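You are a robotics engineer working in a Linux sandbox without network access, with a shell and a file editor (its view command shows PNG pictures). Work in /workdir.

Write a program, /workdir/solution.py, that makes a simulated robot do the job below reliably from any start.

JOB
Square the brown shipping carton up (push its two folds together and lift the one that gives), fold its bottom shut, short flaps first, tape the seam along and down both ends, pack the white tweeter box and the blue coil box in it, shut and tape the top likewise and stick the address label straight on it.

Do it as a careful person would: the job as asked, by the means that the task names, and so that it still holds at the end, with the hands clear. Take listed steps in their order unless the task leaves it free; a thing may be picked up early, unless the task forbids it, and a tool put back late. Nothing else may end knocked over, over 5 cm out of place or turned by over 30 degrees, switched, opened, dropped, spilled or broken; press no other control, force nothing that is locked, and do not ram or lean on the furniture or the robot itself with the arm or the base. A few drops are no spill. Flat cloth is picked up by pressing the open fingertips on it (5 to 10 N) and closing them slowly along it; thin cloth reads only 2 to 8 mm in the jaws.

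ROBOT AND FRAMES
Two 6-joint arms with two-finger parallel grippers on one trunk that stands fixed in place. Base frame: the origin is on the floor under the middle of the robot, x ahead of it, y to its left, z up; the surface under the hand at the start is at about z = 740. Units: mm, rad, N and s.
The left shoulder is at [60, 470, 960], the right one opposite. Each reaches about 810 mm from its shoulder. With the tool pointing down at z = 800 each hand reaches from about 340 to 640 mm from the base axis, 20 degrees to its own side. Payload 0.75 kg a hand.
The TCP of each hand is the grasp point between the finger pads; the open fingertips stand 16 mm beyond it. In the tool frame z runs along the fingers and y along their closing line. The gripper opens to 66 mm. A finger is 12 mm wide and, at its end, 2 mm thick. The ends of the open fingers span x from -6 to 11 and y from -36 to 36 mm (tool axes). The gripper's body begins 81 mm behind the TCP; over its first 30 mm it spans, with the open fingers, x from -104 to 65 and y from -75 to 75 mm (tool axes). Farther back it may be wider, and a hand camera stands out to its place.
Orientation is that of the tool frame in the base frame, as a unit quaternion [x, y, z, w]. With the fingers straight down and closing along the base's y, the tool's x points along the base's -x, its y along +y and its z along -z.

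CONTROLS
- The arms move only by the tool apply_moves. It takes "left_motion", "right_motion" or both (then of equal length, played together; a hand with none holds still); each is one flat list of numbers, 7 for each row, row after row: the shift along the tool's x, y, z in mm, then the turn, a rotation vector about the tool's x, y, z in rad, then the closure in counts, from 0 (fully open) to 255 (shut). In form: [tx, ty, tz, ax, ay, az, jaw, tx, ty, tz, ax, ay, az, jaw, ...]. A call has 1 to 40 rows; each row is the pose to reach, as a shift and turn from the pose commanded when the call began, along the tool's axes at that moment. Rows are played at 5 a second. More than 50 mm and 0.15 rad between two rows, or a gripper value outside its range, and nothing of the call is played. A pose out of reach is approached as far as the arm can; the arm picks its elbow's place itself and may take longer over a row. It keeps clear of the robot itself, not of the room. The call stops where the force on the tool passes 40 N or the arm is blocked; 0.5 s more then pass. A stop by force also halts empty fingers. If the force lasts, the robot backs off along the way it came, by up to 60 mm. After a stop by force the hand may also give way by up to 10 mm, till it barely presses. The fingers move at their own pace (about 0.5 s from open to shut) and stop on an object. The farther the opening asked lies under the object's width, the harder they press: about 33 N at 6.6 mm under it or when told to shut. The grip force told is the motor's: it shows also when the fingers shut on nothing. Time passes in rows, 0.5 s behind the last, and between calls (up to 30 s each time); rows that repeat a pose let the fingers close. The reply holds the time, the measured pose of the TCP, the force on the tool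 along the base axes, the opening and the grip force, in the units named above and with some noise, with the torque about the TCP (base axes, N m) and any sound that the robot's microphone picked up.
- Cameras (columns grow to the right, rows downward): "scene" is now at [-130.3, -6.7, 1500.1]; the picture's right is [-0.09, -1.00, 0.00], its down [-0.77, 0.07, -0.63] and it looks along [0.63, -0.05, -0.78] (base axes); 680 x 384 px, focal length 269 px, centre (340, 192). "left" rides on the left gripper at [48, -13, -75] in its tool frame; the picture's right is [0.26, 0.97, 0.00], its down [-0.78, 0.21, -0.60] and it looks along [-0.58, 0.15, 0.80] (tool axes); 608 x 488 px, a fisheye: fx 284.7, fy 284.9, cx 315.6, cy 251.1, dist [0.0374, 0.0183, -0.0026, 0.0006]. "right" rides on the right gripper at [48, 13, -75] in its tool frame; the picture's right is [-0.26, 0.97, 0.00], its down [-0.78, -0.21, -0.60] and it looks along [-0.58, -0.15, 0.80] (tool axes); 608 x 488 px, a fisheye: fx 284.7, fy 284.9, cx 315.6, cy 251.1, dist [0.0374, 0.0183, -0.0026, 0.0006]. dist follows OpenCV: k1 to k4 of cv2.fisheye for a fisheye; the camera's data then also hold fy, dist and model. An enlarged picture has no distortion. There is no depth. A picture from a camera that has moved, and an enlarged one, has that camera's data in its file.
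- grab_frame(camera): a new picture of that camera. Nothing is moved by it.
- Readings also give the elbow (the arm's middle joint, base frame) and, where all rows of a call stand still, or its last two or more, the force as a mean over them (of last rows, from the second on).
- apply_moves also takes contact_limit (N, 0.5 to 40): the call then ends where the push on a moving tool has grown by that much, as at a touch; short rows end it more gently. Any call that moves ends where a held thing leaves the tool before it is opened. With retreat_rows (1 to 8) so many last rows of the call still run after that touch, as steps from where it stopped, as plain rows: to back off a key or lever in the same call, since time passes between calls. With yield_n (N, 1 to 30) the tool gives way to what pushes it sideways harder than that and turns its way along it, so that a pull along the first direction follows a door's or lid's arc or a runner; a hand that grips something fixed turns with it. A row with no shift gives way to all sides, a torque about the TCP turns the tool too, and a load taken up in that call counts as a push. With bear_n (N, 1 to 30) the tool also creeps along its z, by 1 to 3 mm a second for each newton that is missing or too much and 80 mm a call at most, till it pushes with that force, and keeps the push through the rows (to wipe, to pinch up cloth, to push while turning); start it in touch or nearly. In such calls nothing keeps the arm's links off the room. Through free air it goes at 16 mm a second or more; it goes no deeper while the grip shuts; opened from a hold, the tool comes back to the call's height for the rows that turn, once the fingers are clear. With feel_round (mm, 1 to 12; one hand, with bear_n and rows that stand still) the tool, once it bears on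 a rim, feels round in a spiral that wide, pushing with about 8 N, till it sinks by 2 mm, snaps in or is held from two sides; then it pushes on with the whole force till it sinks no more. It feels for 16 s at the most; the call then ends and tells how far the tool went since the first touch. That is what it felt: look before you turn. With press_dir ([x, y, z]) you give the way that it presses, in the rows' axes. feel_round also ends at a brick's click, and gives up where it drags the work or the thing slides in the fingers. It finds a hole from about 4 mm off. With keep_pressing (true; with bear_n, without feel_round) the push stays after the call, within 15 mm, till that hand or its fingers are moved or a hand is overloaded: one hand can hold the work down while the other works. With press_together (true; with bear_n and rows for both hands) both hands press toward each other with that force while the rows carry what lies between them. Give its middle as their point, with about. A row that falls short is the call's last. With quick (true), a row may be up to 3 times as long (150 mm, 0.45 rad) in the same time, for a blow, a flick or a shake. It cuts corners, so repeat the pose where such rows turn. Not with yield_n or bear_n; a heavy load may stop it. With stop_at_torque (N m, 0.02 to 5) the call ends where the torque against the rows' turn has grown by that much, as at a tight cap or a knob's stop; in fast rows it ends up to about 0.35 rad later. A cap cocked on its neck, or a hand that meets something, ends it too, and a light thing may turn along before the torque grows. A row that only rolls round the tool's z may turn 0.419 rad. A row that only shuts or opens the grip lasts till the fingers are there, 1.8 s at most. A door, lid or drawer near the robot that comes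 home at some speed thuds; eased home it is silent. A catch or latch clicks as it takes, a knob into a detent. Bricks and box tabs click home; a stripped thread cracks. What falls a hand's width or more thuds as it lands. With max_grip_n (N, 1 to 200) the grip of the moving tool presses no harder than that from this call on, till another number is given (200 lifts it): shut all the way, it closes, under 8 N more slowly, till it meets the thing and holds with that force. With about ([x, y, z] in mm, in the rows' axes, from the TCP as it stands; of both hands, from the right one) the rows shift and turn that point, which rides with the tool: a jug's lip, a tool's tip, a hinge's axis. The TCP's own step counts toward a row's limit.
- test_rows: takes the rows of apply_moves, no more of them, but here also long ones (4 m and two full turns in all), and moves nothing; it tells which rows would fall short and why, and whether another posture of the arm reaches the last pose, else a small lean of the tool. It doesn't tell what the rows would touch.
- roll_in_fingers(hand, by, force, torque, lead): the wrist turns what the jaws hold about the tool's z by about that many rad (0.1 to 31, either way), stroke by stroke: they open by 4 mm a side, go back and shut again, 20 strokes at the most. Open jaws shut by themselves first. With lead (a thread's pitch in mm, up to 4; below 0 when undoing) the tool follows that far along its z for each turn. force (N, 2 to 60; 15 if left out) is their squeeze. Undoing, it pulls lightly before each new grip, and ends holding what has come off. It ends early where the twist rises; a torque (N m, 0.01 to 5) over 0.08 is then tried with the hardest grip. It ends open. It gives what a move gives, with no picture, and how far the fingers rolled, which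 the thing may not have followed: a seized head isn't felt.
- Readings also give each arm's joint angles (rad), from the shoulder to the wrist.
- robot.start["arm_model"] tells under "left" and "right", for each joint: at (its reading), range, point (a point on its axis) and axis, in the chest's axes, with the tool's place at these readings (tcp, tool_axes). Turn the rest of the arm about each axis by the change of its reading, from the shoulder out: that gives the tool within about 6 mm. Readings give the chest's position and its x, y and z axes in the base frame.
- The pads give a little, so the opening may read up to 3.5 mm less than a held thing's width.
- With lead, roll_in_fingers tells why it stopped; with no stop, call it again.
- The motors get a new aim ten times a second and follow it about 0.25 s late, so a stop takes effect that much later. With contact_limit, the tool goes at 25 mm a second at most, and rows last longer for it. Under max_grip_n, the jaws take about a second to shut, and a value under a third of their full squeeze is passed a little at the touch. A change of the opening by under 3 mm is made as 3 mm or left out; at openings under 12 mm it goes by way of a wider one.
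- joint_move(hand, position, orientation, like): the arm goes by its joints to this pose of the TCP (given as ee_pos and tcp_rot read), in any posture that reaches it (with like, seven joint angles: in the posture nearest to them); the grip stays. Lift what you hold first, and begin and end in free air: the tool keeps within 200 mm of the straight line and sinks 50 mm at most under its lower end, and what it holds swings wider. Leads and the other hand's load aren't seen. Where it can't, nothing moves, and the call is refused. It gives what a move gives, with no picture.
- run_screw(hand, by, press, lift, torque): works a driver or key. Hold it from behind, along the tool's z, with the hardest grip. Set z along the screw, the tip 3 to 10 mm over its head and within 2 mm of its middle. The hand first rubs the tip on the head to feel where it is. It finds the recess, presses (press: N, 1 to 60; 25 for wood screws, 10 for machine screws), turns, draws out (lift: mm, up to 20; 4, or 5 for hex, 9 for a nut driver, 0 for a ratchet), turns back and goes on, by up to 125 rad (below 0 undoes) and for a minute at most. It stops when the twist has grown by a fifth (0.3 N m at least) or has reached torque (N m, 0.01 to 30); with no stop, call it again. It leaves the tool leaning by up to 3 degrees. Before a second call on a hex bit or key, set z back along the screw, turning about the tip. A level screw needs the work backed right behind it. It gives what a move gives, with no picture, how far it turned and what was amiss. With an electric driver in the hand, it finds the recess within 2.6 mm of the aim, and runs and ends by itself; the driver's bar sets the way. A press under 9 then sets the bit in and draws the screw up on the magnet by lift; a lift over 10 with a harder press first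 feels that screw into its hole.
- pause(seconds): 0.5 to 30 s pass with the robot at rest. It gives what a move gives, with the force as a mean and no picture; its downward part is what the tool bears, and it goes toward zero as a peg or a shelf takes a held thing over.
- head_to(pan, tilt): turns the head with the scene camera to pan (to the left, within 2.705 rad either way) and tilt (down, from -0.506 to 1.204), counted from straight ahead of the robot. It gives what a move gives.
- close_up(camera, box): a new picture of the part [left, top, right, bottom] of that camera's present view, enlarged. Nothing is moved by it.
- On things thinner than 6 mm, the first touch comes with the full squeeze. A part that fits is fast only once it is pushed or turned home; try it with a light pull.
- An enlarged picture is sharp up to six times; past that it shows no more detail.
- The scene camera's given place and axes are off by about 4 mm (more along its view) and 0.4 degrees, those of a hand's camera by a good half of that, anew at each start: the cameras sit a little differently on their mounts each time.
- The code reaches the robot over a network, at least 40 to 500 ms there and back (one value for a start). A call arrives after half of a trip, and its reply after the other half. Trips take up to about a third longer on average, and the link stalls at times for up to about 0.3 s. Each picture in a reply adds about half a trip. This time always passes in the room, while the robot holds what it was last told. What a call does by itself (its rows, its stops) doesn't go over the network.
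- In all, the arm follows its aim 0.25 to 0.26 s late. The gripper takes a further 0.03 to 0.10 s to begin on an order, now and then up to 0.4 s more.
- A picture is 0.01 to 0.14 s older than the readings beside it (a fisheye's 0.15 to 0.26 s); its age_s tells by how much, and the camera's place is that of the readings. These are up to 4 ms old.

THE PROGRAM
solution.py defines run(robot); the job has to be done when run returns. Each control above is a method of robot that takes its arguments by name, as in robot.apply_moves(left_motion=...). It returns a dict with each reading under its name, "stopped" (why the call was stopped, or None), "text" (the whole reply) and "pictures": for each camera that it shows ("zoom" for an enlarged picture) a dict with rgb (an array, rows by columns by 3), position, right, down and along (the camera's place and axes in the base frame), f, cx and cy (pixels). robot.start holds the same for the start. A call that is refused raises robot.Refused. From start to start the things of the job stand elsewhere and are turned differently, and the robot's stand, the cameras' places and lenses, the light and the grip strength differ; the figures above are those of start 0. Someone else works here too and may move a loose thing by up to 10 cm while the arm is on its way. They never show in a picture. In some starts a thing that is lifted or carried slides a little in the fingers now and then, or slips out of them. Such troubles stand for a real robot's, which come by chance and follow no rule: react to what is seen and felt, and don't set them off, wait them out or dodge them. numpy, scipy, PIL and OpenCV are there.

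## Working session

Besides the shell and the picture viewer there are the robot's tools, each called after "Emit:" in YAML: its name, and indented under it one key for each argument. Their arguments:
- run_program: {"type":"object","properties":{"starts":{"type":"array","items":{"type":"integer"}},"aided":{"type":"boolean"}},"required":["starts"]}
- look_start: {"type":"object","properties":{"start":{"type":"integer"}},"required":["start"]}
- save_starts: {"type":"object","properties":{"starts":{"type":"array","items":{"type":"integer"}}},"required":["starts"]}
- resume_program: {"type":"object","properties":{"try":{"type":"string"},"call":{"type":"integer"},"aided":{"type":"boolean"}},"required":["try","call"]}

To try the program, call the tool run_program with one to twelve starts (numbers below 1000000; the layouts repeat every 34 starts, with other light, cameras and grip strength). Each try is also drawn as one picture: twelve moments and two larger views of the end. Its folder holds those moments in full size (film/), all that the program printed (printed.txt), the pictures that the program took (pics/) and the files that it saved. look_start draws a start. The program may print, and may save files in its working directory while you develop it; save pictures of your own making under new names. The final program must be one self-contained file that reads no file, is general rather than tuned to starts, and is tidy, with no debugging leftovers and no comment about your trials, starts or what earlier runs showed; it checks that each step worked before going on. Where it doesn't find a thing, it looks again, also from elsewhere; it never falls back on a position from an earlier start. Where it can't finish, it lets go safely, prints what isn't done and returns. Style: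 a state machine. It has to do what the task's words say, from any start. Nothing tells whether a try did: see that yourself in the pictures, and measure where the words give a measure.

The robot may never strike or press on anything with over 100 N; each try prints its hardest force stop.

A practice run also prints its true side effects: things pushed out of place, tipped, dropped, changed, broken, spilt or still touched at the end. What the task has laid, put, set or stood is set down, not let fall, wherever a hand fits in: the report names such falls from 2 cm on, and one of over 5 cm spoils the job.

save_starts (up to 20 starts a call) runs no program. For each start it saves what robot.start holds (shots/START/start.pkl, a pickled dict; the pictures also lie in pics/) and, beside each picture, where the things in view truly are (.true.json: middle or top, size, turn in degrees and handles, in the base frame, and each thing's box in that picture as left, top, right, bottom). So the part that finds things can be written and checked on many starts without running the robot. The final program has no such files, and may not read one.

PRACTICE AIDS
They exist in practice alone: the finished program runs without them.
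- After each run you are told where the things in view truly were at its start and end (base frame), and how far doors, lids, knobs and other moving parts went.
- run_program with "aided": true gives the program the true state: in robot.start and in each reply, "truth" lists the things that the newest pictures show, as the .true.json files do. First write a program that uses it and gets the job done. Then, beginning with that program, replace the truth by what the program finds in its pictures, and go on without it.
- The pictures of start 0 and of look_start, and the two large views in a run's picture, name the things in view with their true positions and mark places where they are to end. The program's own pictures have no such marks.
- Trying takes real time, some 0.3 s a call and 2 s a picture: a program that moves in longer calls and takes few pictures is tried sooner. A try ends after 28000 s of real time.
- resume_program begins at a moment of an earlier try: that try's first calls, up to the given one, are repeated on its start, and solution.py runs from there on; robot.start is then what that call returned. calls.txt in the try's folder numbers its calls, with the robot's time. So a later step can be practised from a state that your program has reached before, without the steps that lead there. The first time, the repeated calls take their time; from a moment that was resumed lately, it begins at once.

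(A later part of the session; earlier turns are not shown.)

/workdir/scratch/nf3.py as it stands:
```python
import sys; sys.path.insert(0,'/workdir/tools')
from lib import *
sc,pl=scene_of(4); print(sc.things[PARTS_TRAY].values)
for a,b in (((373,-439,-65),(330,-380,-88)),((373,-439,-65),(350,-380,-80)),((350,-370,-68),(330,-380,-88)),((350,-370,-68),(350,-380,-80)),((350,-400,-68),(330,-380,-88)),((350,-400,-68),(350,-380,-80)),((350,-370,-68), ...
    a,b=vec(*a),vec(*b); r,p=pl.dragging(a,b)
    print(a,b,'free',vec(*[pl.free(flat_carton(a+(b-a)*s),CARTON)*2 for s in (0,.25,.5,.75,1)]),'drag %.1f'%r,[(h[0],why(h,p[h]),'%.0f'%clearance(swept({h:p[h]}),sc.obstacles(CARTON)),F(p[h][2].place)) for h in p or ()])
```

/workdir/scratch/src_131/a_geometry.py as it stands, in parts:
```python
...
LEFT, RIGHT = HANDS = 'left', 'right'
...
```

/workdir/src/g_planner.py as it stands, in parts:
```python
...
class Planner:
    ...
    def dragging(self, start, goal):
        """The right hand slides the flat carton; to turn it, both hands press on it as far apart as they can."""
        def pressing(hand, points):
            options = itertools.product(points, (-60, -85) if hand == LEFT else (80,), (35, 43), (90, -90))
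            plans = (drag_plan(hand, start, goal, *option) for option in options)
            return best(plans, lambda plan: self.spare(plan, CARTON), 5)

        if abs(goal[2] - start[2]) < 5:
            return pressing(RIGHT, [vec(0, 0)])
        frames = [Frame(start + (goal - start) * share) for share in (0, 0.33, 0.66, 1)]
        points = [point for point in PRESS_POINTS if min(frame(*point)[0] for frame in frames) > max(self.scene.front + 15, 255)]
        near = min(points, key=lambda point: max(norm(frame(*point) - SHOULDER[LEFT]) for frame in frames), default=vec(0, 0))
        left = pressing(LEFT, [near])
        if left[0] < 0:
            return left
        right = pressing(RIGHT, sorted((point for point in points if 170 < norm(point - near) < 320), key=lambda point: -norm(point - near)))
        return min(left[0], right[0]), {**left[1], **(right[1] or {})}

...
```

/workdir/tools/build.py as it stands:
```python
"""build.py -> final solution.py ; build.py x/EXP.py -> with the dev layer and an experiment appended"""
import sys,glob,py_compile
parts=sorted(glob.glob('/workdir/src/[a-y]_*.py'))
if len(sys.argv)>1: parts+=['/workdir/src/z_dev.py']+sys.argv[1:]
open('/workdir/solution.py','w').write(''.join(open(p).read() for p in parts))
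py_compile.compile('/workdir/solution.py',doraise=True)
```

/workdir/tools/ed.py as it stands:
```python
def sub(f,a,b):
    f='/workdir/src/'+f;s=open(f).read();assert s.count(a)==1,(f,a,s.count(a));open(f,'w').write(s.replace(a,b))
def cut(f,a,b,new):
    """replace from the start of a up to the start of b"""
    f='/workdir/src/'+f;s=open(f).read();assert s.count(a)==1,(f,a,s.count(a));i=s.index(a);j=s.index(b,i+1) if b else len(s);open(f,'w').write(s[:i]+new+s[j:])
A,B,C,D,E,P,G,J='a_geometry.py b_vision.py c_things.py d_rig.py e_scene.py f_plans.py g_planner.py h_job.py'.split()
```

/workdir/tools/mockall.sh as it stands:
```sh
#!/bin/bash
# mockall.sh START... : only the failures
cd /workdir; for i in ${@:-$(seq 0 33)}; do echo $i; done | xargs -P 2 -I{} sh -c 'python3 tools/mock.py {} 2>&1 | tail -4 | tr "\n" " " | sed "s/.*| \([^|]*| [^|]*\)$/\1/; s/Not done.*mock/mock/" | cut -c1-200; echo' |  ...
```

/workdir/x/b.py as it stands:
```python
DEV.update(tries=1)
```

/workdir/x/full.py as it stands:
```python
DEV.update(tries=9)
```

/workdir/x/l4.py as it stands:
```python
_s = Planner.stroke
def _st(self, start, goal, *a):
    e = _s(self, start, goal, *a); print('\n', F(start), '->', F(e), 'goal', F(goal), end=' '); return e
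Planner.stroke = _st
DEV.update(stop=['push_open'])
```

```bash
cd /workdir/tools; python3 - <<'E'
from ed import *
sub(G,"left = pressing(LEFT, [near])","left = pressing(LEFT, [near, near * (1.09, 1)])")
E
cd ..; python3 scratch/nf3.py | cut -c1-170 | tail -8; python3 tools/build.py x/l4.py; python3 tools/mock.py 4 2>&1 | tail -16 | head -8
```

```text
[ 350. -370.  -68.] [ 330. -380.  -88.] free [25.  25.  23.3 16.2 22.6] drag -2.5 [('l', ' -3 q2hi@8', '10', '281,-204,764')]
[ 350. -370.  -68.] [ 350. -380.  -80.] free [25.  25.  24.4 17.2 14.5] drag -2.8 [('l', ' -3 q2hi@8', '14', '281,-204,764')]
[ 350. -400.  -68.] [ 330. -380.  -88.] free [25.  25.  25.  23.4 22.6] drag -27.3 [('l', '-27 q3lo@1', '22', '281,-234,764')]
[ 350. -400.  -68.] [ 350. -380.  -80.] free [25.  25.  25.  18.5 14.5] drag -27.3 [('l', '-27 q3lo@1', '24', '281,-234,764')]
[ 350. -370.  -68.] [ 350. -370.  -78.] free [25.  25.  25.  20.5 12.6] drag 2.0 [('l', '  2 q2hi@8', '14', '281,-204,764'), ('r', ' 37 q2hi@1', '11', '406,-523,765')]
[ 350. -370.  -68.] [ 350. -370.  -88.] free [25.  25.  12.6 11.3 19.2] drag -0.9 [('l', ' -1 q2hi@8', '3', '281,-204,764')]
[ 370. -400.  -68.] [ 370. -400.  -88.] free [25.  21.6 29.5 42.3 47.9] drag -57.1 [('l', '-57 q3lo@8', '10', '301,-234,764')]
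[ 350. -400.  -68.] [ 350. -400.  -88.] free [25.  25.  25.  26.  37.4] drag -42.8 [('l', '-43 q3lo@8', '30', '281,-234,764')]
survey 0 | make_room 6 | lay_out 18 | 
 373,-439,-65 -> 350,-370,-68 goal 330,-380,-88 
 350,-370,-68 -> 350,-370,-78 goal 330,-380,-88 
 350,-370,-78 -> 350,-400,-78 goal 330,-380,-88 
 350,-400,-78 -> 350,-370,-78 goal 330,-380,-88 
 350,-370,-78 -> 350,-400,-78 goal 330,-380,-88 
 350,-400,-78 -> 350,-370,-78 goal 330,-380,-88 push_open 50 | calls 50
mock 4 calls 50 rows 501 pics 1
```

```bash
cd /workdir; python3 tools/build.py x/b.py; tools/mockall.sh 4 5 21 29; python3 tools/build.py x/full.py
```

```text
ok5(371) ok21(379)
hold_flaps 135 | hold_flaps: there is no room to move the carton calls 191 mock 4 calls 191 rows 2291 pics 2  ok29(384) 
```

Emit:
run_program:
  starts: [208,242,222,229,243,247,257,258,259,261,264,267]
  aided: true

```text
start 208: the program ran to its end; ended at 1161 s after 581 calls; force stops 0; side effects: ship tray was pushed out of place; ship carton is still touched; picture: runs/135_start208/film.png
truly, at the start (base frame, mm): brown shipping carton middle [342.0, -371.0, 742.0], turned -65.0 degrees; white tweeter box middle [304.0, -81.0, 769.0], turned 77.0 degrees; brown shipping carton inside top [301.0, -390.0, 818.0], turned -65.0 degrees; blue coil box middle [322.0, 7.0, 765.0], turned 81.0 degrees; address label middle [461.0, -99.0, 815.0], turned -80.0 degrees; orange parts tray middle [313.0, -37.0, 746.0], turned 79.0 degrees; label feeder middle [487.0, -94.0, 777.0], turned -80.0 degrees; brown shipping carton left wall middle [327.0, -340.0, 748.0], turned to 2.0 degrees (shut 90.0, open 0.0); brown shipping carton left bottom flap middle [250.0, -376.0, 748.0], turned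 to 0.0 degrees (shut 90.0, open 0.0); brown shipping carton front bottom flap middle [261.0, -409.0, 742.0], turned to 0.0 degrees (shut 90.0, open 0.0); brown shipping carton back wall middle [405.0, -507.0, 751.0], turned to 178.0 degrees (shut 90.0, open 0.0); brown shipping carton back bottom flap middle [325.0, -545.0, 751.0], turned to 0.0 degrees (shut 90.0, open 0.0); brown shipping carton left top flap middle [403.0, -304.0, 748.0], turned to 0.0 degrees (shut 90.0, open 0.0); brown shipping carton front top flap middle [422.0, -334.0, 742.0], turned to 0.0 degrees (shut 90.0, open 0.0); brown shipping carton back top flap middle [486.0, -469.0, 751.0], turned to 0.0 degrees (shut 90.0, open 0.0); red tape gun middle [345.0, -723.0, 769.0], turned 5.0 degrees
truly, at the end (base frame, mm): brown shipping carton middle [196.0, -227.0, 818.0], turned -90.0 degrees; white tweeter box middle [303.0, -14.0, 769.0], turned 80.0 degrees; brown shipping carton inside top [208.0, -227.0, 906.0], turned -90.0 degrees; blue coil box middle [321.0, 71.0, 765.0], turned 81.0 degrees; address label middle [461.0, -98.0, 815.0], turned -80.0 degrees; red tape gun middle [345.0, -723.0, 769.0], turned 5.0 degrees; orange parts tray middle [312.0, 27.0, 746.0], turned 79.0 degrees; brown shipping carton left bottom flap middle [176.0, -127.0, 930.0], turned to 1.1 degrees (shut 90.0, open 0.0); brown shipping carton right bottom flap middle [176.0, -351.0, 930.0], turned to -0.8 degrees (shut 90.0, open 0.0); brown shipping carton left wall middle [243.0, -126.0, 878.0], turned to 81.2 degrees (shut 90.0, open 0.0); brown shipping carton right wall middle [243.0, -350.0, 878.0], turned to 81.2 degrees (shut 90.0, open 0.0); brown shipping carton right top flap middle [309.0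, -350.0, 825.0], turned to -0.1 degrees (shut 90.0, open 0.0); brown shipping carton left top flap middle [310.0, -127.0, 826.0], turned to 0.6 degrees (shut 90.0, open 0.0)
truly, parts that move: brown shipping carton left wall turns from 90 (shut) to 0 (open) degrees: 2 at the start, 2 to 135 on the way, 81.2 at the end; brown shipping carton left bottom flap turns from 90 (shut) to 0 (open) degrees: 0 at the start, 0 to 1.8 on the way, 1.1 at the end; brown shipping carton front bottom flap turns from 90 (shut) to 0 (open) degrees: 0 at the start, -11.4 to 4 on the way, -11.2 at the end; brown shipping carton back wall turns from 90 (shut) to 0 (open) degrees: 178 at the start, 45 to 178 on the way, 98.8 at the end; brown shipping carton back bottom flap turns from 90 (shut) to 0 (open) degrees: 0 at the start, -31.2 to 0 on the way, -11.4 at the end; brown shipping carton left top flap turns from 90 (shut) to 0 (open) degrees: 0 at the start, 0 to 9.2 on the way, 0.6 at the end; brown shipping carton front top flap turns from 90 (shut) to 0 (open) degrees: 0 at the start, 0 to 1.7 on the way, 1.3 at the end; brown shipping carton back top flap turns from 90 (shut) to 0 (open) degrees: 0 at the start, -5.1 to 0.8 on the way, 0.8 at the end
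survey 0 | make_room 61 | lay_out 90 | push_open 190 | raise_fold 226 | overbend 228 | stand_up 246 | stand_up: the carton does not stand
find_carton 266 | find_carton: the carton cannot be found
find_carton 302 | find_carton: the carton cannot be found
find_carton 338 | find_carton: the carton cannot be found
find_carton 374 | find_carton: the carton cannot be found
find_carton 410 | find_carton: the carton cannot be found
find_carton 446 | find_carton: the carton cannot be found
find_carton 482 | find_carton: the carton cannot be found
find_carton 518 | fold_long 529 | fold_long: the carton does not stay in its place
calls 581

start 242: the program ran to its end; ended at 1391 s after 742 calls; force stops 0; side effects: ship tray was pushed out of place; picture: runs/135_start242/film.png
truly, at the start (base frame, mm): brown shipping carton middle [342.0, -371.0, 742.0], turned -65.0 degrees; white tweeter box middle [304.0, -81.0, 769.0], turned 77.0 degrees; brown shipping carton inside top [301.0, -390.0, 818.0], turned -65.0 degrees; blue coil box middle [322.0, 7.0, 765.0], turned 81.0 degrees; address label middle [461.0, -99.0, 815.0], turned -80.0 degrees; orange parts tray middle [313.0, -37.0, 746.0], turned 79.0 degrees; brown shipping carton back bottom flap middle [325.0, -545.0, 751.0], turned to 0.0 degrees (shut 90.0, open 0.0); brown shipping carton back wall middle [405.0, -507.0, 751.0], turned to 178.0 degrees (shut 90.0, open 0.0); label feeder middle [487.0, -94.0, 777.0], turned -80.0 degrees; brown shipping carton front bottom flap middle [261.0, -409.0, 742.0], turned to 0.0 degrees (shut 90.0, open 0.0); brown shipping carton left bottom flap middle [250.0, -376.0, 748.0], turned to 0.0 degrees (shut 90.0, open 0.0); brown shipping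 carton left wall middle [327.0, -340.0, 748.0], turned to 2.0 degrees (shut 90.0, open 0.0); brown shipping carton back top flap middle [486.0, -469.0, 751.0], turned to 0.0 degrees (shut 90.0, open 0.0); brown shipping carton front top flap middle [422.0, -334.0, 742.0], turned to 0.0 degrees (shut 90.0, open 0.0); brown shipping carton left top flap middle [403.0, -304.0, 748.0], turned to 0.0 degrees (shut 90.0, open 0.0); red tape gun middle [345.0, -723.0, 769.0], turned 5.0 degrees
truly, at the end (base frame, mm): brown shipping carton middle [359.0, -325.0, 866.0], turned 13.0 degrees; white tweeter box middle [300.0, -15.0, 769.0], turned 76.0 degrees; brown shipping carton inside top [342.0, -250.0, 911.0], turned 13.0 degrees; blue coil box middle [319.0, 74.0, 765.0], turned 80.0 degrees; address label middle [465.0, -97.0, 815.0], turned -81.0 degrees; red tape gun middle [345.0, -723.0, 769.0], turned 4.0 degrees; orange parts tray middle [310.0, 30.0, 746.0], turned 78.0 degrees
truly, parts that move: brown shipping carton back bottom flap turns from 90 (shut) to 0 (open) degrees: 0 at the start, -31.1 to 90.6 on the way, 90.2 at the end; brown shipping carton back wall turns from 90 (shut) to 0 (open) degrees: 178 at the start, 45 to 178 on the way, 89.1 at the end; brown shipping carton front bottom flap turns from 90 (shut) to 0 (open) degrees: 0 at the start, -0.6 to 90.5 on the way, 90.2 at the end; brown shipping carton left bottom flap turns from 90 (shut) to 0 (open) degrees: 0 at the start, 0 to 158 on the way, 89.9 at the end; brown shipping carton left wall turns from 90 (shut) to 0 (open) degrees: 2 at the start, 2 to 135 on the way, 90.9 at the end; brown shipping carton back top flap turns from 90 (shut) to 0 (open) degrees: 0 at the start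, -5.6 to 4.3 on the way, 0.7 at the end; brown shipping carton front top flap turns from 90 (shut) to 0 (open) degrees: 0 at the start, -1.8 to 3.3 on the way, -0.6 at the end; brown shipping carton left top flap turns from 90 (shut) to 0 (open) degrees: 0 at the start, 0 to 9.9 on the way, 1.1 at the end
survey 0 | make_room 61 | lay_out 86 | lay_out: the fingertips do not meet the carton
lay_out 221 | push_open 309 | raise_fold 347 | overbend 349 | stand_up 367 | fold_short 396 | fold_long 462 | hold_flaps 484 | take_gun 531 | tape 544 | check_tape 570 | hold_flaps 573 | hold_flaps: there is no room to move the carton
hold_flaps 686 | hold_flaps: there is no room to move the carton
hold_flaps 694 | hold_flaps: there is no room to move the carton
hold_flaps 702 | hold_flaps: there is no room to move the carton
hold_flaps 710 | hold_flaps: there is no room to move the carton
hold_flaps 718 | hold_flaps: there is no room to move the carton
hold_flaps 726 | hold_flaps: there is no room to move the carton
hold_flaps 734 | hold_flaps: there is no room to move the carton
calls 742

start 222: the program ran to its end; ended at 2189 s after 956 calls; force stops 0; side effects: none; picture: runs/135_start222/film.png
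truly, at the start (base frame, mm): brown shipping carton middle [402.0, -367.0, 742.0], turned -74.0 degrees; white tweeter box middle [310.0, 0.0, 769.0], turned -92.0 degrees; brown shipping carton inside top [359.0, -379.0, 818.0], turned -74.0 degrees; blue coil box middle [310.0, -90.0, 765.0], turned -88.0 degrees; address label middle [462.0, 3.0, 815.0], turned -88.0 degrees; orange parts tray middle [310.0, -45.0, 746.0], turned -90.0 degrees; brown shipping carton back bottom flap middle [357.0, -535.0, 751.0], turned to 0.0 degrees (shut 90.0, open 0.0); brown shipping carton front bottom flap middle [317.0, -391.0, 742.0], turned to 0.0 degrees (shut 90.0, open 0.0); brown shipping carton left bottom flap middle [311.0, -356.0, 748.0], turned to 0.0 degrees (shut 90.0, open 0.0); label feeder middle [488.0, 4.0, 777.0], turned -88.0 degrees; brown shipping carton back wall middle [443.0, -511.0, 751.0], turned to 178.0 degrees (shut 90.0, open 0.0); brown shipping carton left wall middle [393.0, -333.0, 748.0], turned to 2.0 degrees (shut 90.0, open 0.0); brown shipping carton back top flap middle [528.0, -487.0, 751.0], turned to 0.0 degrees (shut 90.0, open 0.0); brown shipping carton front top flap middle [488.0, -343.0, 742.0], turned to 0.0 degrees (shut 90.0, open 0.0); brown shipping carton left top flap middle [475.0, -310.0, 748.0], turned to 0.0 degrees (shut 90.0, open 0.0); red tape gun middle [411.0, -706.0, 769.0], turned 14.0 degrees
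truly, at the end (base frame, mm): brown shipping carton middle [425.0, -257.0, 792.0], turned -91.0 degrees; address label middle [323.0, -254.0, 845.0], turned 177.0 degrees; red tape gun middle [409.0, -705.0, 769.0], turned 14.0 degrees; orange parts tray middle [307.0, -44.0, 746.0], turned -92.0 degrees; label feeder middle [488.0, 4.0, 777.0], turned -88.0 degrees; lid middle [-130.0, -780.0, 973.0], turned 90.0 degrees
truly, parts that move: brown shipping carton back bottom flap turns from 90 (shut) to 0 (open) degrees: 0 at the start, -31.3 to 90.3 on the way, 90 at the end; brown shipping carton front bottom flap turns from 90 (shut) to 0 (open) degrees: 0 at the start, 0 to 90.3 on the way, 90 at the end; brown shipping carton left bottom flap turns from 90 (shut) to 0 (open) degrees: 0 at the start, 0 to 159.7 on the way, 89.7 at the end; brown shipping carton back wall turns from 90 (shut) to 0 (open) degrees: 178 at the start, 45 to 178 on the way, 89.2 at the end; brown shipping carton left wall turns from 90 (shut) to 0 (open) degrees: 2 at the start, 2 to 135 on the way, 90.8 at the end; brown shipping carton back top flap turns from 90 (shut) to 0 (open) degrees: 0 at the start, -31.6 to 90.3 on the way, 90.3 at the end; brown shipping carton front top flap turns from 90 (shut) to 0 (open) degrees: 0 at the start, -2.7 to 90.3 on the way, 90.2 at the end; brown shipping carton left top flap turns from 90 (shut) to 0 (open) degrees: 0 at the start, 0 to 156.1 on the way, 90 at the end
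survey 0 | make_room 61 | lay_out 86 | push_open 127 | raise_fold 164 | overbend 166 | stand_up 185 | fold_short 213 | fold_long 229 | hold_flaps 248 | take_gun 270 | tape 282 | check_tape 307 | hold_flaps 310 | take_gun 390 | tape 403 | check_tape 428 | lay_over 431 | stand_up2 454 | pack2 482 | pack2 519 | fold_short2 535 | fold_short: the tray's rim was missed
find_carton2 559 | fold_short2 566 | fold_long2 627 | hold_flaps2 646 | take_gun2 671 | take_gun: the right hand has lost what it held
find_gun2 689 | hold_flaps2 696 | take_gun2 717 | tape2 728 | check_tape2 753 | hold_flaps2 756 | take_gun2 838 | tape2 850 | check_tape2 875 | take_label2 878 | lay_label2 892 | press_label2 916 | tidy_up2 940 | The job is done.
calls 956

start 229: the program ran to its end; ended at 1625 s after 762 calls; force stops 0; side effects: ship tray was pushed out of place; picture: runs/135_start229/film.png
truly, at the start (base frame, mm): brown shipping carton middle [420.0, -355.0, 742.0], turned -90.0 degrees; white tweeter box middle [311.0, -151.0, 769.0], turned 88.0 degrees; brown shipping carton inside top [375.0, -355.0, 818.0], turned -90.0 degrees; blue coil box middle [311.0, -61.0, 765.0], turned 92.0 degrees; address label middle [499.0, -25.0, 815.0], turned -90.0 degrees; brown shipping carton back wall middle [420.0, -505.0, 751.0], turned to 178.0 degrees (shut 90.0, open 0.0); brown shipping carton back bottom flap middle [331.0, -505.0, 751.0], turned to 0.0 degrees (shut 90.0, open 0.0); orange parts tray middle [311.0, -106.0, 746.0], turned 90.0 degrees; brown shipping carton front bottom flap middle [331.0, -355.0, 742.0], turned to 0.0 degrees (shut 90.0, open 0.0); brown shipping carton left wall middle [420.0, -320.0, 748.0], turned to 2.0 degrees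 (shut 90.0, open 0.0); brown shipping carton back top flap middle [509.0, -505.0, 751.0], turned to 0.0 degrees (shut 90.0, open 0.0); brown shipping carton left bottom flap middle [335.0, -320.0, 748.0], turned to 0.0 degrees (shut 90.0, open 0.0); brown shipping carton front top flap middle [509.0, -355.0, 742.0], turned to 0.0 degrees (shut 90.0, open 0.0); brown shipping carton left top flap middle [505.0, -320.0, 748.0], turned to 0.0 degrees (shut 90.0, open 0.0); label feeder middle [525.0, -25.0, 777.0], turned -90.0 degrees; red tape gun middle [430.0, -705.0, 769.0], turned 5.0 degrees
truly, at the end (base frame, mm): brown shipping carton middle [264.0, -293.0, 792.0], turned 91.0 degrees; white tweeter box middle [360.0, -293.0, 768.0], turned -89.0 degrees; blue coil box middle [358.0, -291.0, 812.0], turned 91.0 degrees; address label middle [499.0, -25.0, 815.0], turned -90.0 degrees; red tape gun middle [429.0, -704.0, 769.0], turned 5.0 degrees; orange parts tray middle [308.0, 36.0, 746.0], turned 89.0 degrees; brown shipping carton left top flap middle [342.0, -404.0, 877.0], turned to -0.2 degrees (shut 90.0, open 0.0); brown shipping carton left wall middle [342.0, -404.0, 792.0], turned to 90.0 degrees (shut 90.0, open 0.0); lid middle [-130.0, -780.0, 973.0], turned 90.0 degrees
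truly, parts that move: brown shipping carton back wall turns from 90 (shut) to 0 (open) degrees: 178 at the start, 45 to 178 on the way, 90 at the end; brown shipping carton back bottom flap turns from 90 (shut) to 0 (open) degrees: 0 at the start, -30.1 to 90.3 on the way, 90.2 at the end; brown shipping carton front bottom flap turns from 90 (shut) to 0 (open) degrees: 0 at the start, 0 to 90.3 on the way, 90 at the end; brown shipping carton left wall turns from 90 (shut) to 0 (open) degrees: 2 at the start, 2 to 135 on the way, 90 at the end; brown shipping carton back top flap turns from 90 (shut) to 0 (open) degrees: 0 at the start, -32.1 to 2.7 on the way, -10.3 at the end; brown shipping carton left bottom flap turns from 90 (shut) to 0 (open) degrees: 0 at the start, 0 to 160.6 on the way, 89.9 at the end; brown shipping carton front top flap turns from 90 (shut) to 0 (open) degrees: 0 at the start, -1 to 3.7 on the way, -0.7 at the end; brown shipping carton left top flap turns from 90 (shut) to 0 (open) degrees: 0 at the start, -0.2 to 0 on the way, -0.2 at the end
survey 0 | make_room 61 | lay_out 88 | push_open 103 | raise_fold 143 | overbend 145 | stand_up 165 | fold_short 190 | fold_long 206 | hold_flaps 223 | take_gun 242 | tape 255 | check_tape 280 | hold_flaps 283 | take_gun 362 | tape 375 | check_tape 400 | lay_over 403 | stand_up2 428 | pack2 455 | pack2 491 | fold_short2 507 | fold_short: the tray's rim was missed
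find_carton2 535 | fold_short2 542 | fold_short: the tray's rim was missed
find_carton2 566 | fold_short2 573 | fold_short: the tray's rim was missed
find_carton2 597 | fold_short2 604 | fold_short: the tray's rim was missed
find_carton2 625 | fold_short2 632 | fold_short: the tray's rim was missed
find_carton2 653 | fold_short2 660 | fold_short: the tray's rim was missed
find_carton2 682 | fold_short2 689 | fold_short: the tray's rim was missed
find_carton2 711 | fold_short2 718 | fold_short: the tray's rim was missed
find_carton2 739 | tidy_up2 746 | Not done: shut the top, stick the label on straight, put the tray back.
calls 762

start 243: the program ran to its end; ended at 2013 s after 878 calls; force stops 0; side effects: none; picture: runs/135_start243/film.png
truly, at the start (base frame, mm): brown shipping carton middle [470.0, -226.0, 742.0], turned -53.0 degrees; white tweeter box middle [432.0, 103.0, 769.0], turned -88.0 degrees; brown shipping carton inside top [434.0, -253.0, 818.0], turned -53.0 degrees; blue coil box middle [438.0, 13.0, 765.0], turned -84.0 degrees; address label middle [584.0, 92.0, 815.0], turned -118.0 degrees; brown shipping carton left bottom flap middle [381.0, -249.0, 748.0], turned to 0.0 degrees (shut 90.0, open 0.0); brown shipping carton front bottom flap middle [399.0, -280.0, 742.0], turned to 0.0 degrees (shut 90.0, open 0.0); brown shipping carton left wall middle [449.0, -198.0, 748.0], turned to 2.0 degrees (shut 90.0, open 0.0); brown shipping carton back bottom flap middle [489.0, -400.0, 751.0], turned to 0.0 degrees (shut 90.0, open 0.0); brown shipping carton back wall middle [560.0, -347.0, 751.0], turned to 178.0 degrees (shut 90.0, open 0.0); brown shipping carton left top flap middle [517.0, -147.0,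 748.0], turned to 0.0 degrees (shut 90.0, open 0.0); brown shipping carton front top flap middle [541.0, -173.0, 742.0], turned to 0.0 degrees (shut 90.0, open 0.0); orange parts tray middle [435.0, 58.0, 746.0], turned -86.0 degrees; brown shipping carton back top flap middle [631.0, -293.0, 751.0], turned to 0.0 degrees (shut 90.0, open 0.0); label feeder middle [607.0, 79.0, 777.0], turned -118.0 degrees
truly, at the end (base frame, mm): brown shipping carton middle [448.0, -184.0, 792.0], turned -93.0 degrees; address label middle [346.0, -181.0, 845.0], turned 177.0 degrees; lid middle [-30.0, -730.0, 973.0], turned 90.0 degrees; spray can middle [-30.0, -730.0, 889.0], turned 90.0 degrees; orange parts tray middle [431.0, 58.0, 746.0], turned -87.0 degrees; brown shipping carton left wall middle [377.0, -69.0, 792.0], turned to 89.3 degrees (shut 90.0, open 0.0); brown shipping carton left top flap middle [375.0, -107.0, 839.0], turned to 90.0 degrees (shut 90.0, open 0.0); red tape gun middle [583.0, -652.0, 769.0], turned -2.0 degrees; glue bottle middle [-30.0, -930.0, 887.0], turned -180.0 degrees
truly, parts that move: brown shipping carton left bottom flap turns from 90 (shut) to 0 (open) degrees: 0 at the start, 0 to 154.3 on the way, 89.7 at the end; brown shipping carton front bottom flap turns from 90 (shut) to 0 (open) degrees: 0 at the start, 0 to 90.3 on the way, 90 at the end; brown shipping carton left wall turns from 90 (shut) to 0 (open) degrees: 2 at the start, 2 to 135 on the way, 89.3 at the end; brown shipping carton back bottom flap turns from 90 (shut) to 0 (open) degrees: 0 at the start, -35.7 to 90.3 on the way, 90 at the end; brown shipping carton back wall turns from 90 (shut) to 0 (open) degrees: 178 at the start, 45 to 178 on the way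, 90.7 at the end; brown shipping carton left top flap turns from 90 (shut) to 0 (open) degrees: 0 at the start, -1 to 158.2 on the way, 90 at the end; brown shipping carton front top flap turns from 90 (shut) to 0 (open) degrees: 0 at the start, -1.9 to 90.4 on the way, 90.1 at the end; brown shipping carton back top flap turns from 90 (shut) to 0 (open) degrees: 0 at the start, -30.9 to 90.3 on the way, 90.3 at the end
survey 0 | make_room 61 | lay_out 88 | push_open 103 | raise_fold 139 | overbend 141 | stand_up 163 | fold_short 191 | fold_long 225 | hold_flaps 245 | take_gun 272 | tape 285 | check_tape 310 | hold_flaps 313 | take_gun 390 | tape 403 | check_tape 428 | lay_over 431 | stand_up2 455 | pack2 483 | pack2 521 | fold_short2 539 | fold_long2 597 | hold_flaps2 615 | take_gun2 641 | tape2 654 | check_tape2 679 | hold_flaps2 682 | take_gun2 756 | tape2 769 | check_tape2 794 | take_label2 797 | lay_label2 810 | press_label2 834 | tidy_up2 862 | The job is done.
calls 878

start 247: the program ran to its end; ended at 2056 s after 865 calls; force stops 0; side effects: none; picture: runs/135_start247/film.png
truly, at the start (base frame, mm): brown shipping carton middle [461.0, -216.0, 742.0], turned -87.0 degrees; white tweeter box middle [335.0, 0.0, 769.0], turned 68.0 degrees; brown shipping carton inside top [416.0, -219.0, 818.0], turned -87.0 degrees; blue coil box middle [365.0, 85.0, 765.0], turned 72.0 degrees; address label middle [515.0, 49.0, 815.0], turned -105.0 degrees; brown shipping carton left bottom flap middle [374.0, -186.0, 748.0], turned to 0.0 degrees (shut 90.0, open 0.0); brown shipping carton front bottom flap middle [372.0, -221.0, 742.0], turned to 0.0 degrees (shut 90.0, open 0.0); brown shipping carton left wall middle [459.0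, -181.0, 748.0], turned to 2.0 degrees (shut 90.0, open 0.0); brown shipping carton back bottom flap middle [381.0, -371.0, 751.0], turned to 0.0 degrees (shut 90.0, open 0.0); orange parts tray middle [350.0, 42.0, 746.0], turned 70.0 degrees; brown shipping carton back wall middle [469.0, -366.0, 751.0], turned to 178.0 degrees (shut 90.0, open 0.0); brown shipping carton left top flap middle [543.0, -176.0, 748.0], turned to 0.0 degrees (shut 90.0, open 0.0); brown shipping carton front top flap middle [549.0, -211.0, 742.0], turned to 0.0 degrees (shut 90.0, open 0.0); brown shipping carton back top flap middle [558.0, -361.0, 751.0], turned to 0.0 degrees (shut 90.0, open 0.0); label feeder middle [540.0, 43.0, 777.0], turned -105.0 degrees; carton leaflet middle [739.0, -274.0, 873.0], turned -92.0 degrees
truly, at the end (base frame, mm): brown shipping carton middle [420.0, -186.0, 792.0], turned -93.0 degrees; address label middle [319.0, -182.0, 845.0], turned 177.0 degrees; red tape gun middle [420.0, -620.0, 769.0], turned 9.0 degrees; orange parts tray middle [350.0, 44.0, 746.0], turned 69.0 degrees; brown shipping carton left wall middle [349.0, -70.0, 792.0], turned to 90.0 degrees (shut 90.0, open 0.0); brown shipping carton left top flap middle [347.0, -108.0, 839.0], turned to 90.0 degrees (shut 90.0, open 0.0); lid middle [-130.0, -730.0, 973.0], turned 90.0 degrees; label feeder middle [539.0, 43.0, 777.0], turned -105.0 degrees
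truly, parts that move: brown shipping carton left bottom flap turns from 90 (shut) to 0 (open) degrees: 0 at the start, 0 to 157.1 on the way, 89.7 at the end; brown shipping carton front bottom flap turns from 90 (shut) to 0 (open) degrees: 0 at the start, 0 to 90.4 on the way, 90 at the end; brown shipping carton left wall turns from 90 (shut) to 0 (open) degrees: 2 at the start, 2 to 135 on the way, 90 at the end; brown shipping carton back bottom flap turns from 90 (shut) to 0 (open) degrees: 0 at the start, -30 to 90.3 on the way, 90 at the end; brown shipping carton back wall turns from 90 (shut) to 0 (open) degrees: 178 at the start, 45 to 178 on the way, 90 at the end; brown shipping carton left top flap turns from 90 (shut) to 0 (open) degrees: 0 at the start, 0 to 156.6 on the way, 90 at the end; brown shipping carton front top flap turns from 90 (shut) to 0 (open) degrees: 0 at the start, -1.9 to 90.4 on the way, 90.1 at the end; brown shipping carton back top flap turns from 90 (shut) to 0 (open) degrees: 0 at the start, -31.4 to 90.3 on the way, 90.3 at the end
survey 0 | make_room 62 | lay_out 89 | push_open 118 | raise_fold 155 | overbend 157 | stand_up 182 | fold_short 209 | fold_long 224 | hold_flaps 242 | take_gun 267 | tape 280 | check_tape 305 | hold_flaps 308 | take_gun 387 | tape 400 | check_tape 425 | lay_over 428 | stand_up2 450 | pack2 477 | pack2 515 | fold_short2 531 | fold_long2 587 | hold_flaps2 606 | take_gun2 628 | tape2 641 | check_tape2 666 | hold_flaps2 669 | take_gun2 746 | tape2 759 | check_tape2 784 | take_label2 787 | lay_label2 800 | press_label2 821 | tidy_up2 850 | The job is done.
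calls 865

start 257: the program ran to its end; ended at 2144 s after 982 calls; force stops 0; side effects: none; picture: runs/135_start257/film.png
truly, at the start (base frame, mm): white tweeter box middle [385.0, 25.0, 769.0], turned -92.0 degrees; brown shipping carton inside top [479.0, -331.0, 818.0], turned -102.0 degrees; blue coil box middle [385.0, -65.0, 765.0], turned -88.0 degrees; address label middle [549.0, -25.0, 815.0], turned -90.0 degrees; brown shipping carton front bottom flap middle [436.0, -322.0, 742.0], turned to 0.0 degrees (shut 90.0, open 0.0); brown shipping carton left bottom flap middle [447.0, -288.0, 748.0], turned to 0.0 degrees (shut 90.0, open 0.0); brown shipping carton back bottom flap middle [406.0, -469.0, 751.0], turned to 0.0 degrees (shut 90.0, open 0.0); brown shipping carton left wall middle [530.0, -305.0, 748.0], turned to 2.0 degrees (shut 90.0, open 0.0); brown shipping carton back wall middle [493.0, -487.0, 751.0], turned to 178.0 degrees (shut 90.0, open 0.0); brown shipping carton left top flap middle [613.0, -322.0, 748.0], turned to 0.0 degrees (shut 90.0, open 0.0); brown shipping carton front top flap middle [610.0, -358.0, 742.0], turned to 0.0 degrees (shut 90.0, open 0.0); brown shipping carton back top flap middle [580.0, -505.0, 751.0], turned to 0.0 degrees (shut 90.0, open 0.0)
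truly, at the end (base frame, mm): brown shipping carton middle [384.0, -225.0, 792.0], turned -88.0 degrees; address label middle [281.0, -226.0, 845.0], turned -176.0 degrees; red tape gun middle [482.0, -705.0, 769.0], turned 6.0 degrees; lid middle [-80.0, -780.0, 973.0], turned 90.0 degrees; orange parts tray middle [384.0, -17.0, 746.0], turned -91.0 degrees; spray can middle [-80.0, -780.0, 889.0], turned 90.0 degrees; brown shipping carton left wall middle [303.0, -117.0, 792.0], turned to 89.3 degrees (shut 90.0, open 0.0); brown shipping carton left top flap middle [305.0, -155.0, 839.0], turned to 89.8 degrees (shut 90.0, open 0.0)
truly, parts that move: brown shipping carton front bottom flap turns from 90 (shut) to 0 (open) degrees: 0 at the start, -0.3 to 90.3 on the way, 90 at the end; brown shipping carton left bottom flap turns from 90 (shut) to 0 (open) degrees: 0 at the start, 0 to 159.2 on the way, 89.7 at the end; brown shipping carton back bottom flap turns from 90 (shut) to 0 (open) degrees: 0 at the start, -30.1 to 90.3 on the way, 90 at the end; brown shipping carton left wall turns from 90 (shut) to 0 (open) degrees: 2 at the start, 2 to 135 on the way, 89.3 at the end; brown shipping carton back wall turns from 90 (shut) to 0 (open) degrees: 178 at the start, 45 to 178 on the way, 90.7 at the end; brown shipping carton left top flap turns from 90 (shut) to 0 (open) degrees: 0 at the start, 0 to 156.1 on the way, 89.8 at the end; brown shipping carton front top flap turns from 90 (shut) to 0 (open) degrees: 0 at the start, -1.6 to 90.3 on the way, 89.9 at the end; brown shipping carton back top flap turns from 90 (shut) to 0 (open) degrees: 0 at the start, -29.9 to 90.3 on the way, 90.1 at the end
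survey 0 | make_room 61 | make_room: the left hand has lost what it held
make_room 87 | make_room: stopped in row 4 (left hand): the held thing left the tool; the commanded pose is now the measured one
make_room 112 | make_room: the left hand has lost what it held
make_room 136 | lay_out 172 | push_open 214 | raise_fold 248 | overbend 250 | stand_up 266 | fold_short 291 | fold_long 307 | hold_flaps 326 | take_gun 351 | tape 364 | check_tape 389 | hold_flaps 392 | take_gun 475 | tape 485 | check_tape 510 | lay_over 513 | stand_up2 536 | pack2 562 | pack2 599 | fold_short2 614 | fold_long2 667 | hold_flaps2 686 | take_gun2 709 | tape2 722 | check_tape2 747 | hold_flaps2 750 | take_gun2 826 | tape2 839 | check_tape2 864 | take_label2 867 | lay_label2 906 | press_label2 934 | tidy_up2 966 | The job is done.
calls 982

start 258: the program ran to its end; ended at 2348 s after 951 calls; force stops 0; side effects: none; picture: runs/135_start258/film.png
truly, at the start (base frame, mm): white tweeter box middle [319.0, -20.0, 769.0], turned 1.0 degrees; brown shipping carton inside top [368.0, -305.0, 818.0], turned -105.0 degrees; blue coil box middle [409.0, -15.0, 765.0], turned 5.0 degrees; address label middle [512.0, -11.0, 815.0], turned -90.0 degrees; orange parts tray middle [364.0, -18.0, 746.0], turned 3.0 degrees; label feeder middle [538.0, -11.0, 777.0], turned -90.0 degrees; brown shipping carton left wall middle [420.0, -282.0, 748.0], turned to 2.0 degrees (shut 90.0, open 0.0); brown shipping carton back wall middle [373.0, -461.0, 751.0], turned to 178.0 degrees (shut 90.0, open 0.0); brown shipping carton front top flap middle [497.0, -339.0, 742.0], turned to 0.0 degrees (shut 90.0, open 0.0); brown shipping carton left top flap middle [502.0, -304.0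, 748.0], turned to 0.0 degrees (shut 90.0, open 0.0); brown shipping carton front bottom flap middle [325.0, -294.0, 742.0], turned to 0.0 degrees (shut 90.0, open 0.0); brown shipping carton back top flap middle [459.0, -484.0, 751.0], turned to 0.0 degrees (shut 90.0, open 0.0); brown shipping carton left bottom flap middle [338.0, -261.0, 748.0], turned to 0.0 degrees (shut 90.0, open 0.0); brown shipping carton back bottom flap middle [287.0, -439.0, 751.0], turned to 0.0 degrees (shut 90.0, open 0.0); red tape gun middle [420.0, -656.0, 769.0], turned -9.0 degrees
truly, at the end (base frame, mm): brown shipping carton middle [401.0, -201.0, 792.0], turned -90.0 degrees; address label middle [298.0, -207.0, 845.0], turned 179.0 degrees; red tape gun middle [421.0, -654.0, 769.0], turned -9.0 degrees; orange parts tray middle [364.0, -17.0, 746.0], turned -1.0 degrees; brown shipping carton left wall middle [325.0, -88.0, 792.0], turned to 91.0 degrees (shut 90.0, open 0.0); brown shipping carton left top flap middle [324.0, -126.0, 839.0], turned to 90.0 degrees (shut 90.0, open 0.0); lid middle [-130.0, -730.0, 973.0], turned 90.0 degrees
truly, parts that move: brown shipping carton left wall turns from 90 (shut) to 0 (open) degrees: 2 at the start, 2 to 135 on the way, 91 at the end; brown shipping carton back wall turns from 90 (shut) to 0 (open) degrees: 178 at the start, 45 to 178 on the way, 89 at the end; brown shipping carton front top flap turns from 90 (shut) to 0 (open) degrees: 0 at the start, -1 to 90.4 on the way, 90.1 at the end; brown shipping carton left top flap turns from 90 (shut) to 0 (open) degrees: 0 at the start, 0 to 158.2 on the way, 90 at the end; brown shipping carton front bottom flap turns from 90 (shut) to 0 (open) degrees: 0 at the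 start, 0 to 90.3 on the way, 90 at the end; brown shipping carton back top flap turns from 90 (shut) to 0 (open) degrees: 0 at the start, -31.8 to 90.3 on the way, 90.3 at the end; brown shipping carton left bottom flap turns from 90 (shut) to 0 (open) degrees: 0 at the start, 0 to 156.7 on the way, 89.7 at the end; brown shipping carton back bottom flap turns from 90 (shut) to 0 (open) degrees: 0 at the start, -30.4 to 90.3 on the way, 90 at the end
survey 0 | make_room 61 | lay_out 87 | push_open 129 | raise_fold 163 | overbend 165 | stand_up 184 | fold_short 207 | fold_long 223 | hold_flaps 245 | take_gun 271 | tape 284 | check_tape 309 | hold_flaps 312 | take_gun 389 | tape 402 | check_tape 427 | lay_over 430 | stand_up2 455 | pack2 483 | pack2 525 | fold_short2 541 | fold_long2 600 | hold_flaps2 621 | take_gun2 648 | tape2 661 | check_tape2 686 | hold_flaps2 689 | take_gun2 789 | tape2 802 | check_tape2 827 | take_label2 830 | lay_label2 870 | press_label2 898 | tidy_up2 930 | The job is done.
calls 951

start 259: the program ran to its end; ended at 1965 s after 918 calls; force stops 0; side effects: none; picture: runs/135_start259/film.png
truly, at the start (base frame, mm): brown shipping carton middle [373.0, -295.0, 742.0], turned -66.0 degrees; white tweeter box middle [354.0, -48.0, 769.0], turned 98.0 degrees; brown shipping carton inside top [332.0, -313.0, 818.0], turned -66.0 degrees; blue coil box middle [339.0, 40.0, 765.0], turned 102.0 degrees; address label middle [510.0, 22.0, 815.0], turned -74.0 degrees; orange parts tray middle [347.0, -4.0, 746.0], turned 100.0 degrees; brown shipping carton left bottom flap middle [281.0, -297.0, 748.0], turned to 0.0 degrees (shut 90.0, open 0.0); brown shipping carton front bottom flap middle [291.0, -331.0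, 742.0], turned to 0.0 degrees (shut 90.0, open 0.0); brown shipping carton left wall middle [359.0, -263.0, 748.0], turned to 2.0 degrees (shut 90.0, open 0.0); brown shipping carton back bottom flap middle [351.0, -468.0, 751.0], turned to 0.0 degrees (shut 90.0, open 0.0); brown shipping carton back wall middle [433.0, -433.0, 751.0], turned to 178.0 degrees (shut 90.0, open 0.0); brown shipping carton left top flap middle [437.0, -229.0, 748.0], turned to 0.0 degrees (shut 90.0, open 0.0); brown shipping carton front top flap middle [454.0, -260.0, 742.0], turned to 0.0 degrees (shut 90.0, open 0.0); label feeder middle [535.0, 29.0, 777.0], turned -74.0 degrees; brown shipping carton back top flap middle [514.0, -397.0, 751.0], turned to 0.0 degrees (shut 90.0, open 0.0); red tape gun middle [446.0, -665.0, 769.0], turned 15.0 degrees
truly, at the end (base frame, mm): brown shipping carton middle [418.0, -202.0, 792.0], turned -76.0 degrees; address label middle [321.0, -224.0, 845.0], turned -164.0 degrees; red tape gun middle [442.0, -665.0, 769.0], turned 15.0 degrees; orange parts tray middle [353.0, -2.0, 746.0], turned 102.0 degrees; brown shipping carton left wall middle [317.0, -112.0, 792.0], turned to 89.6 degrees (shut 90.0, open 0.0); brown shipping carton left top flap middle [327.0, -149.0, 839.0], turned to 90.0 degrees (shut 90.0, open 0.0); lid middle [-130.0, -730.0, 973.0], turned 90.0 degrees; label feeder middle [535.0, 29.0, 777.0], turned -74.0 degrees
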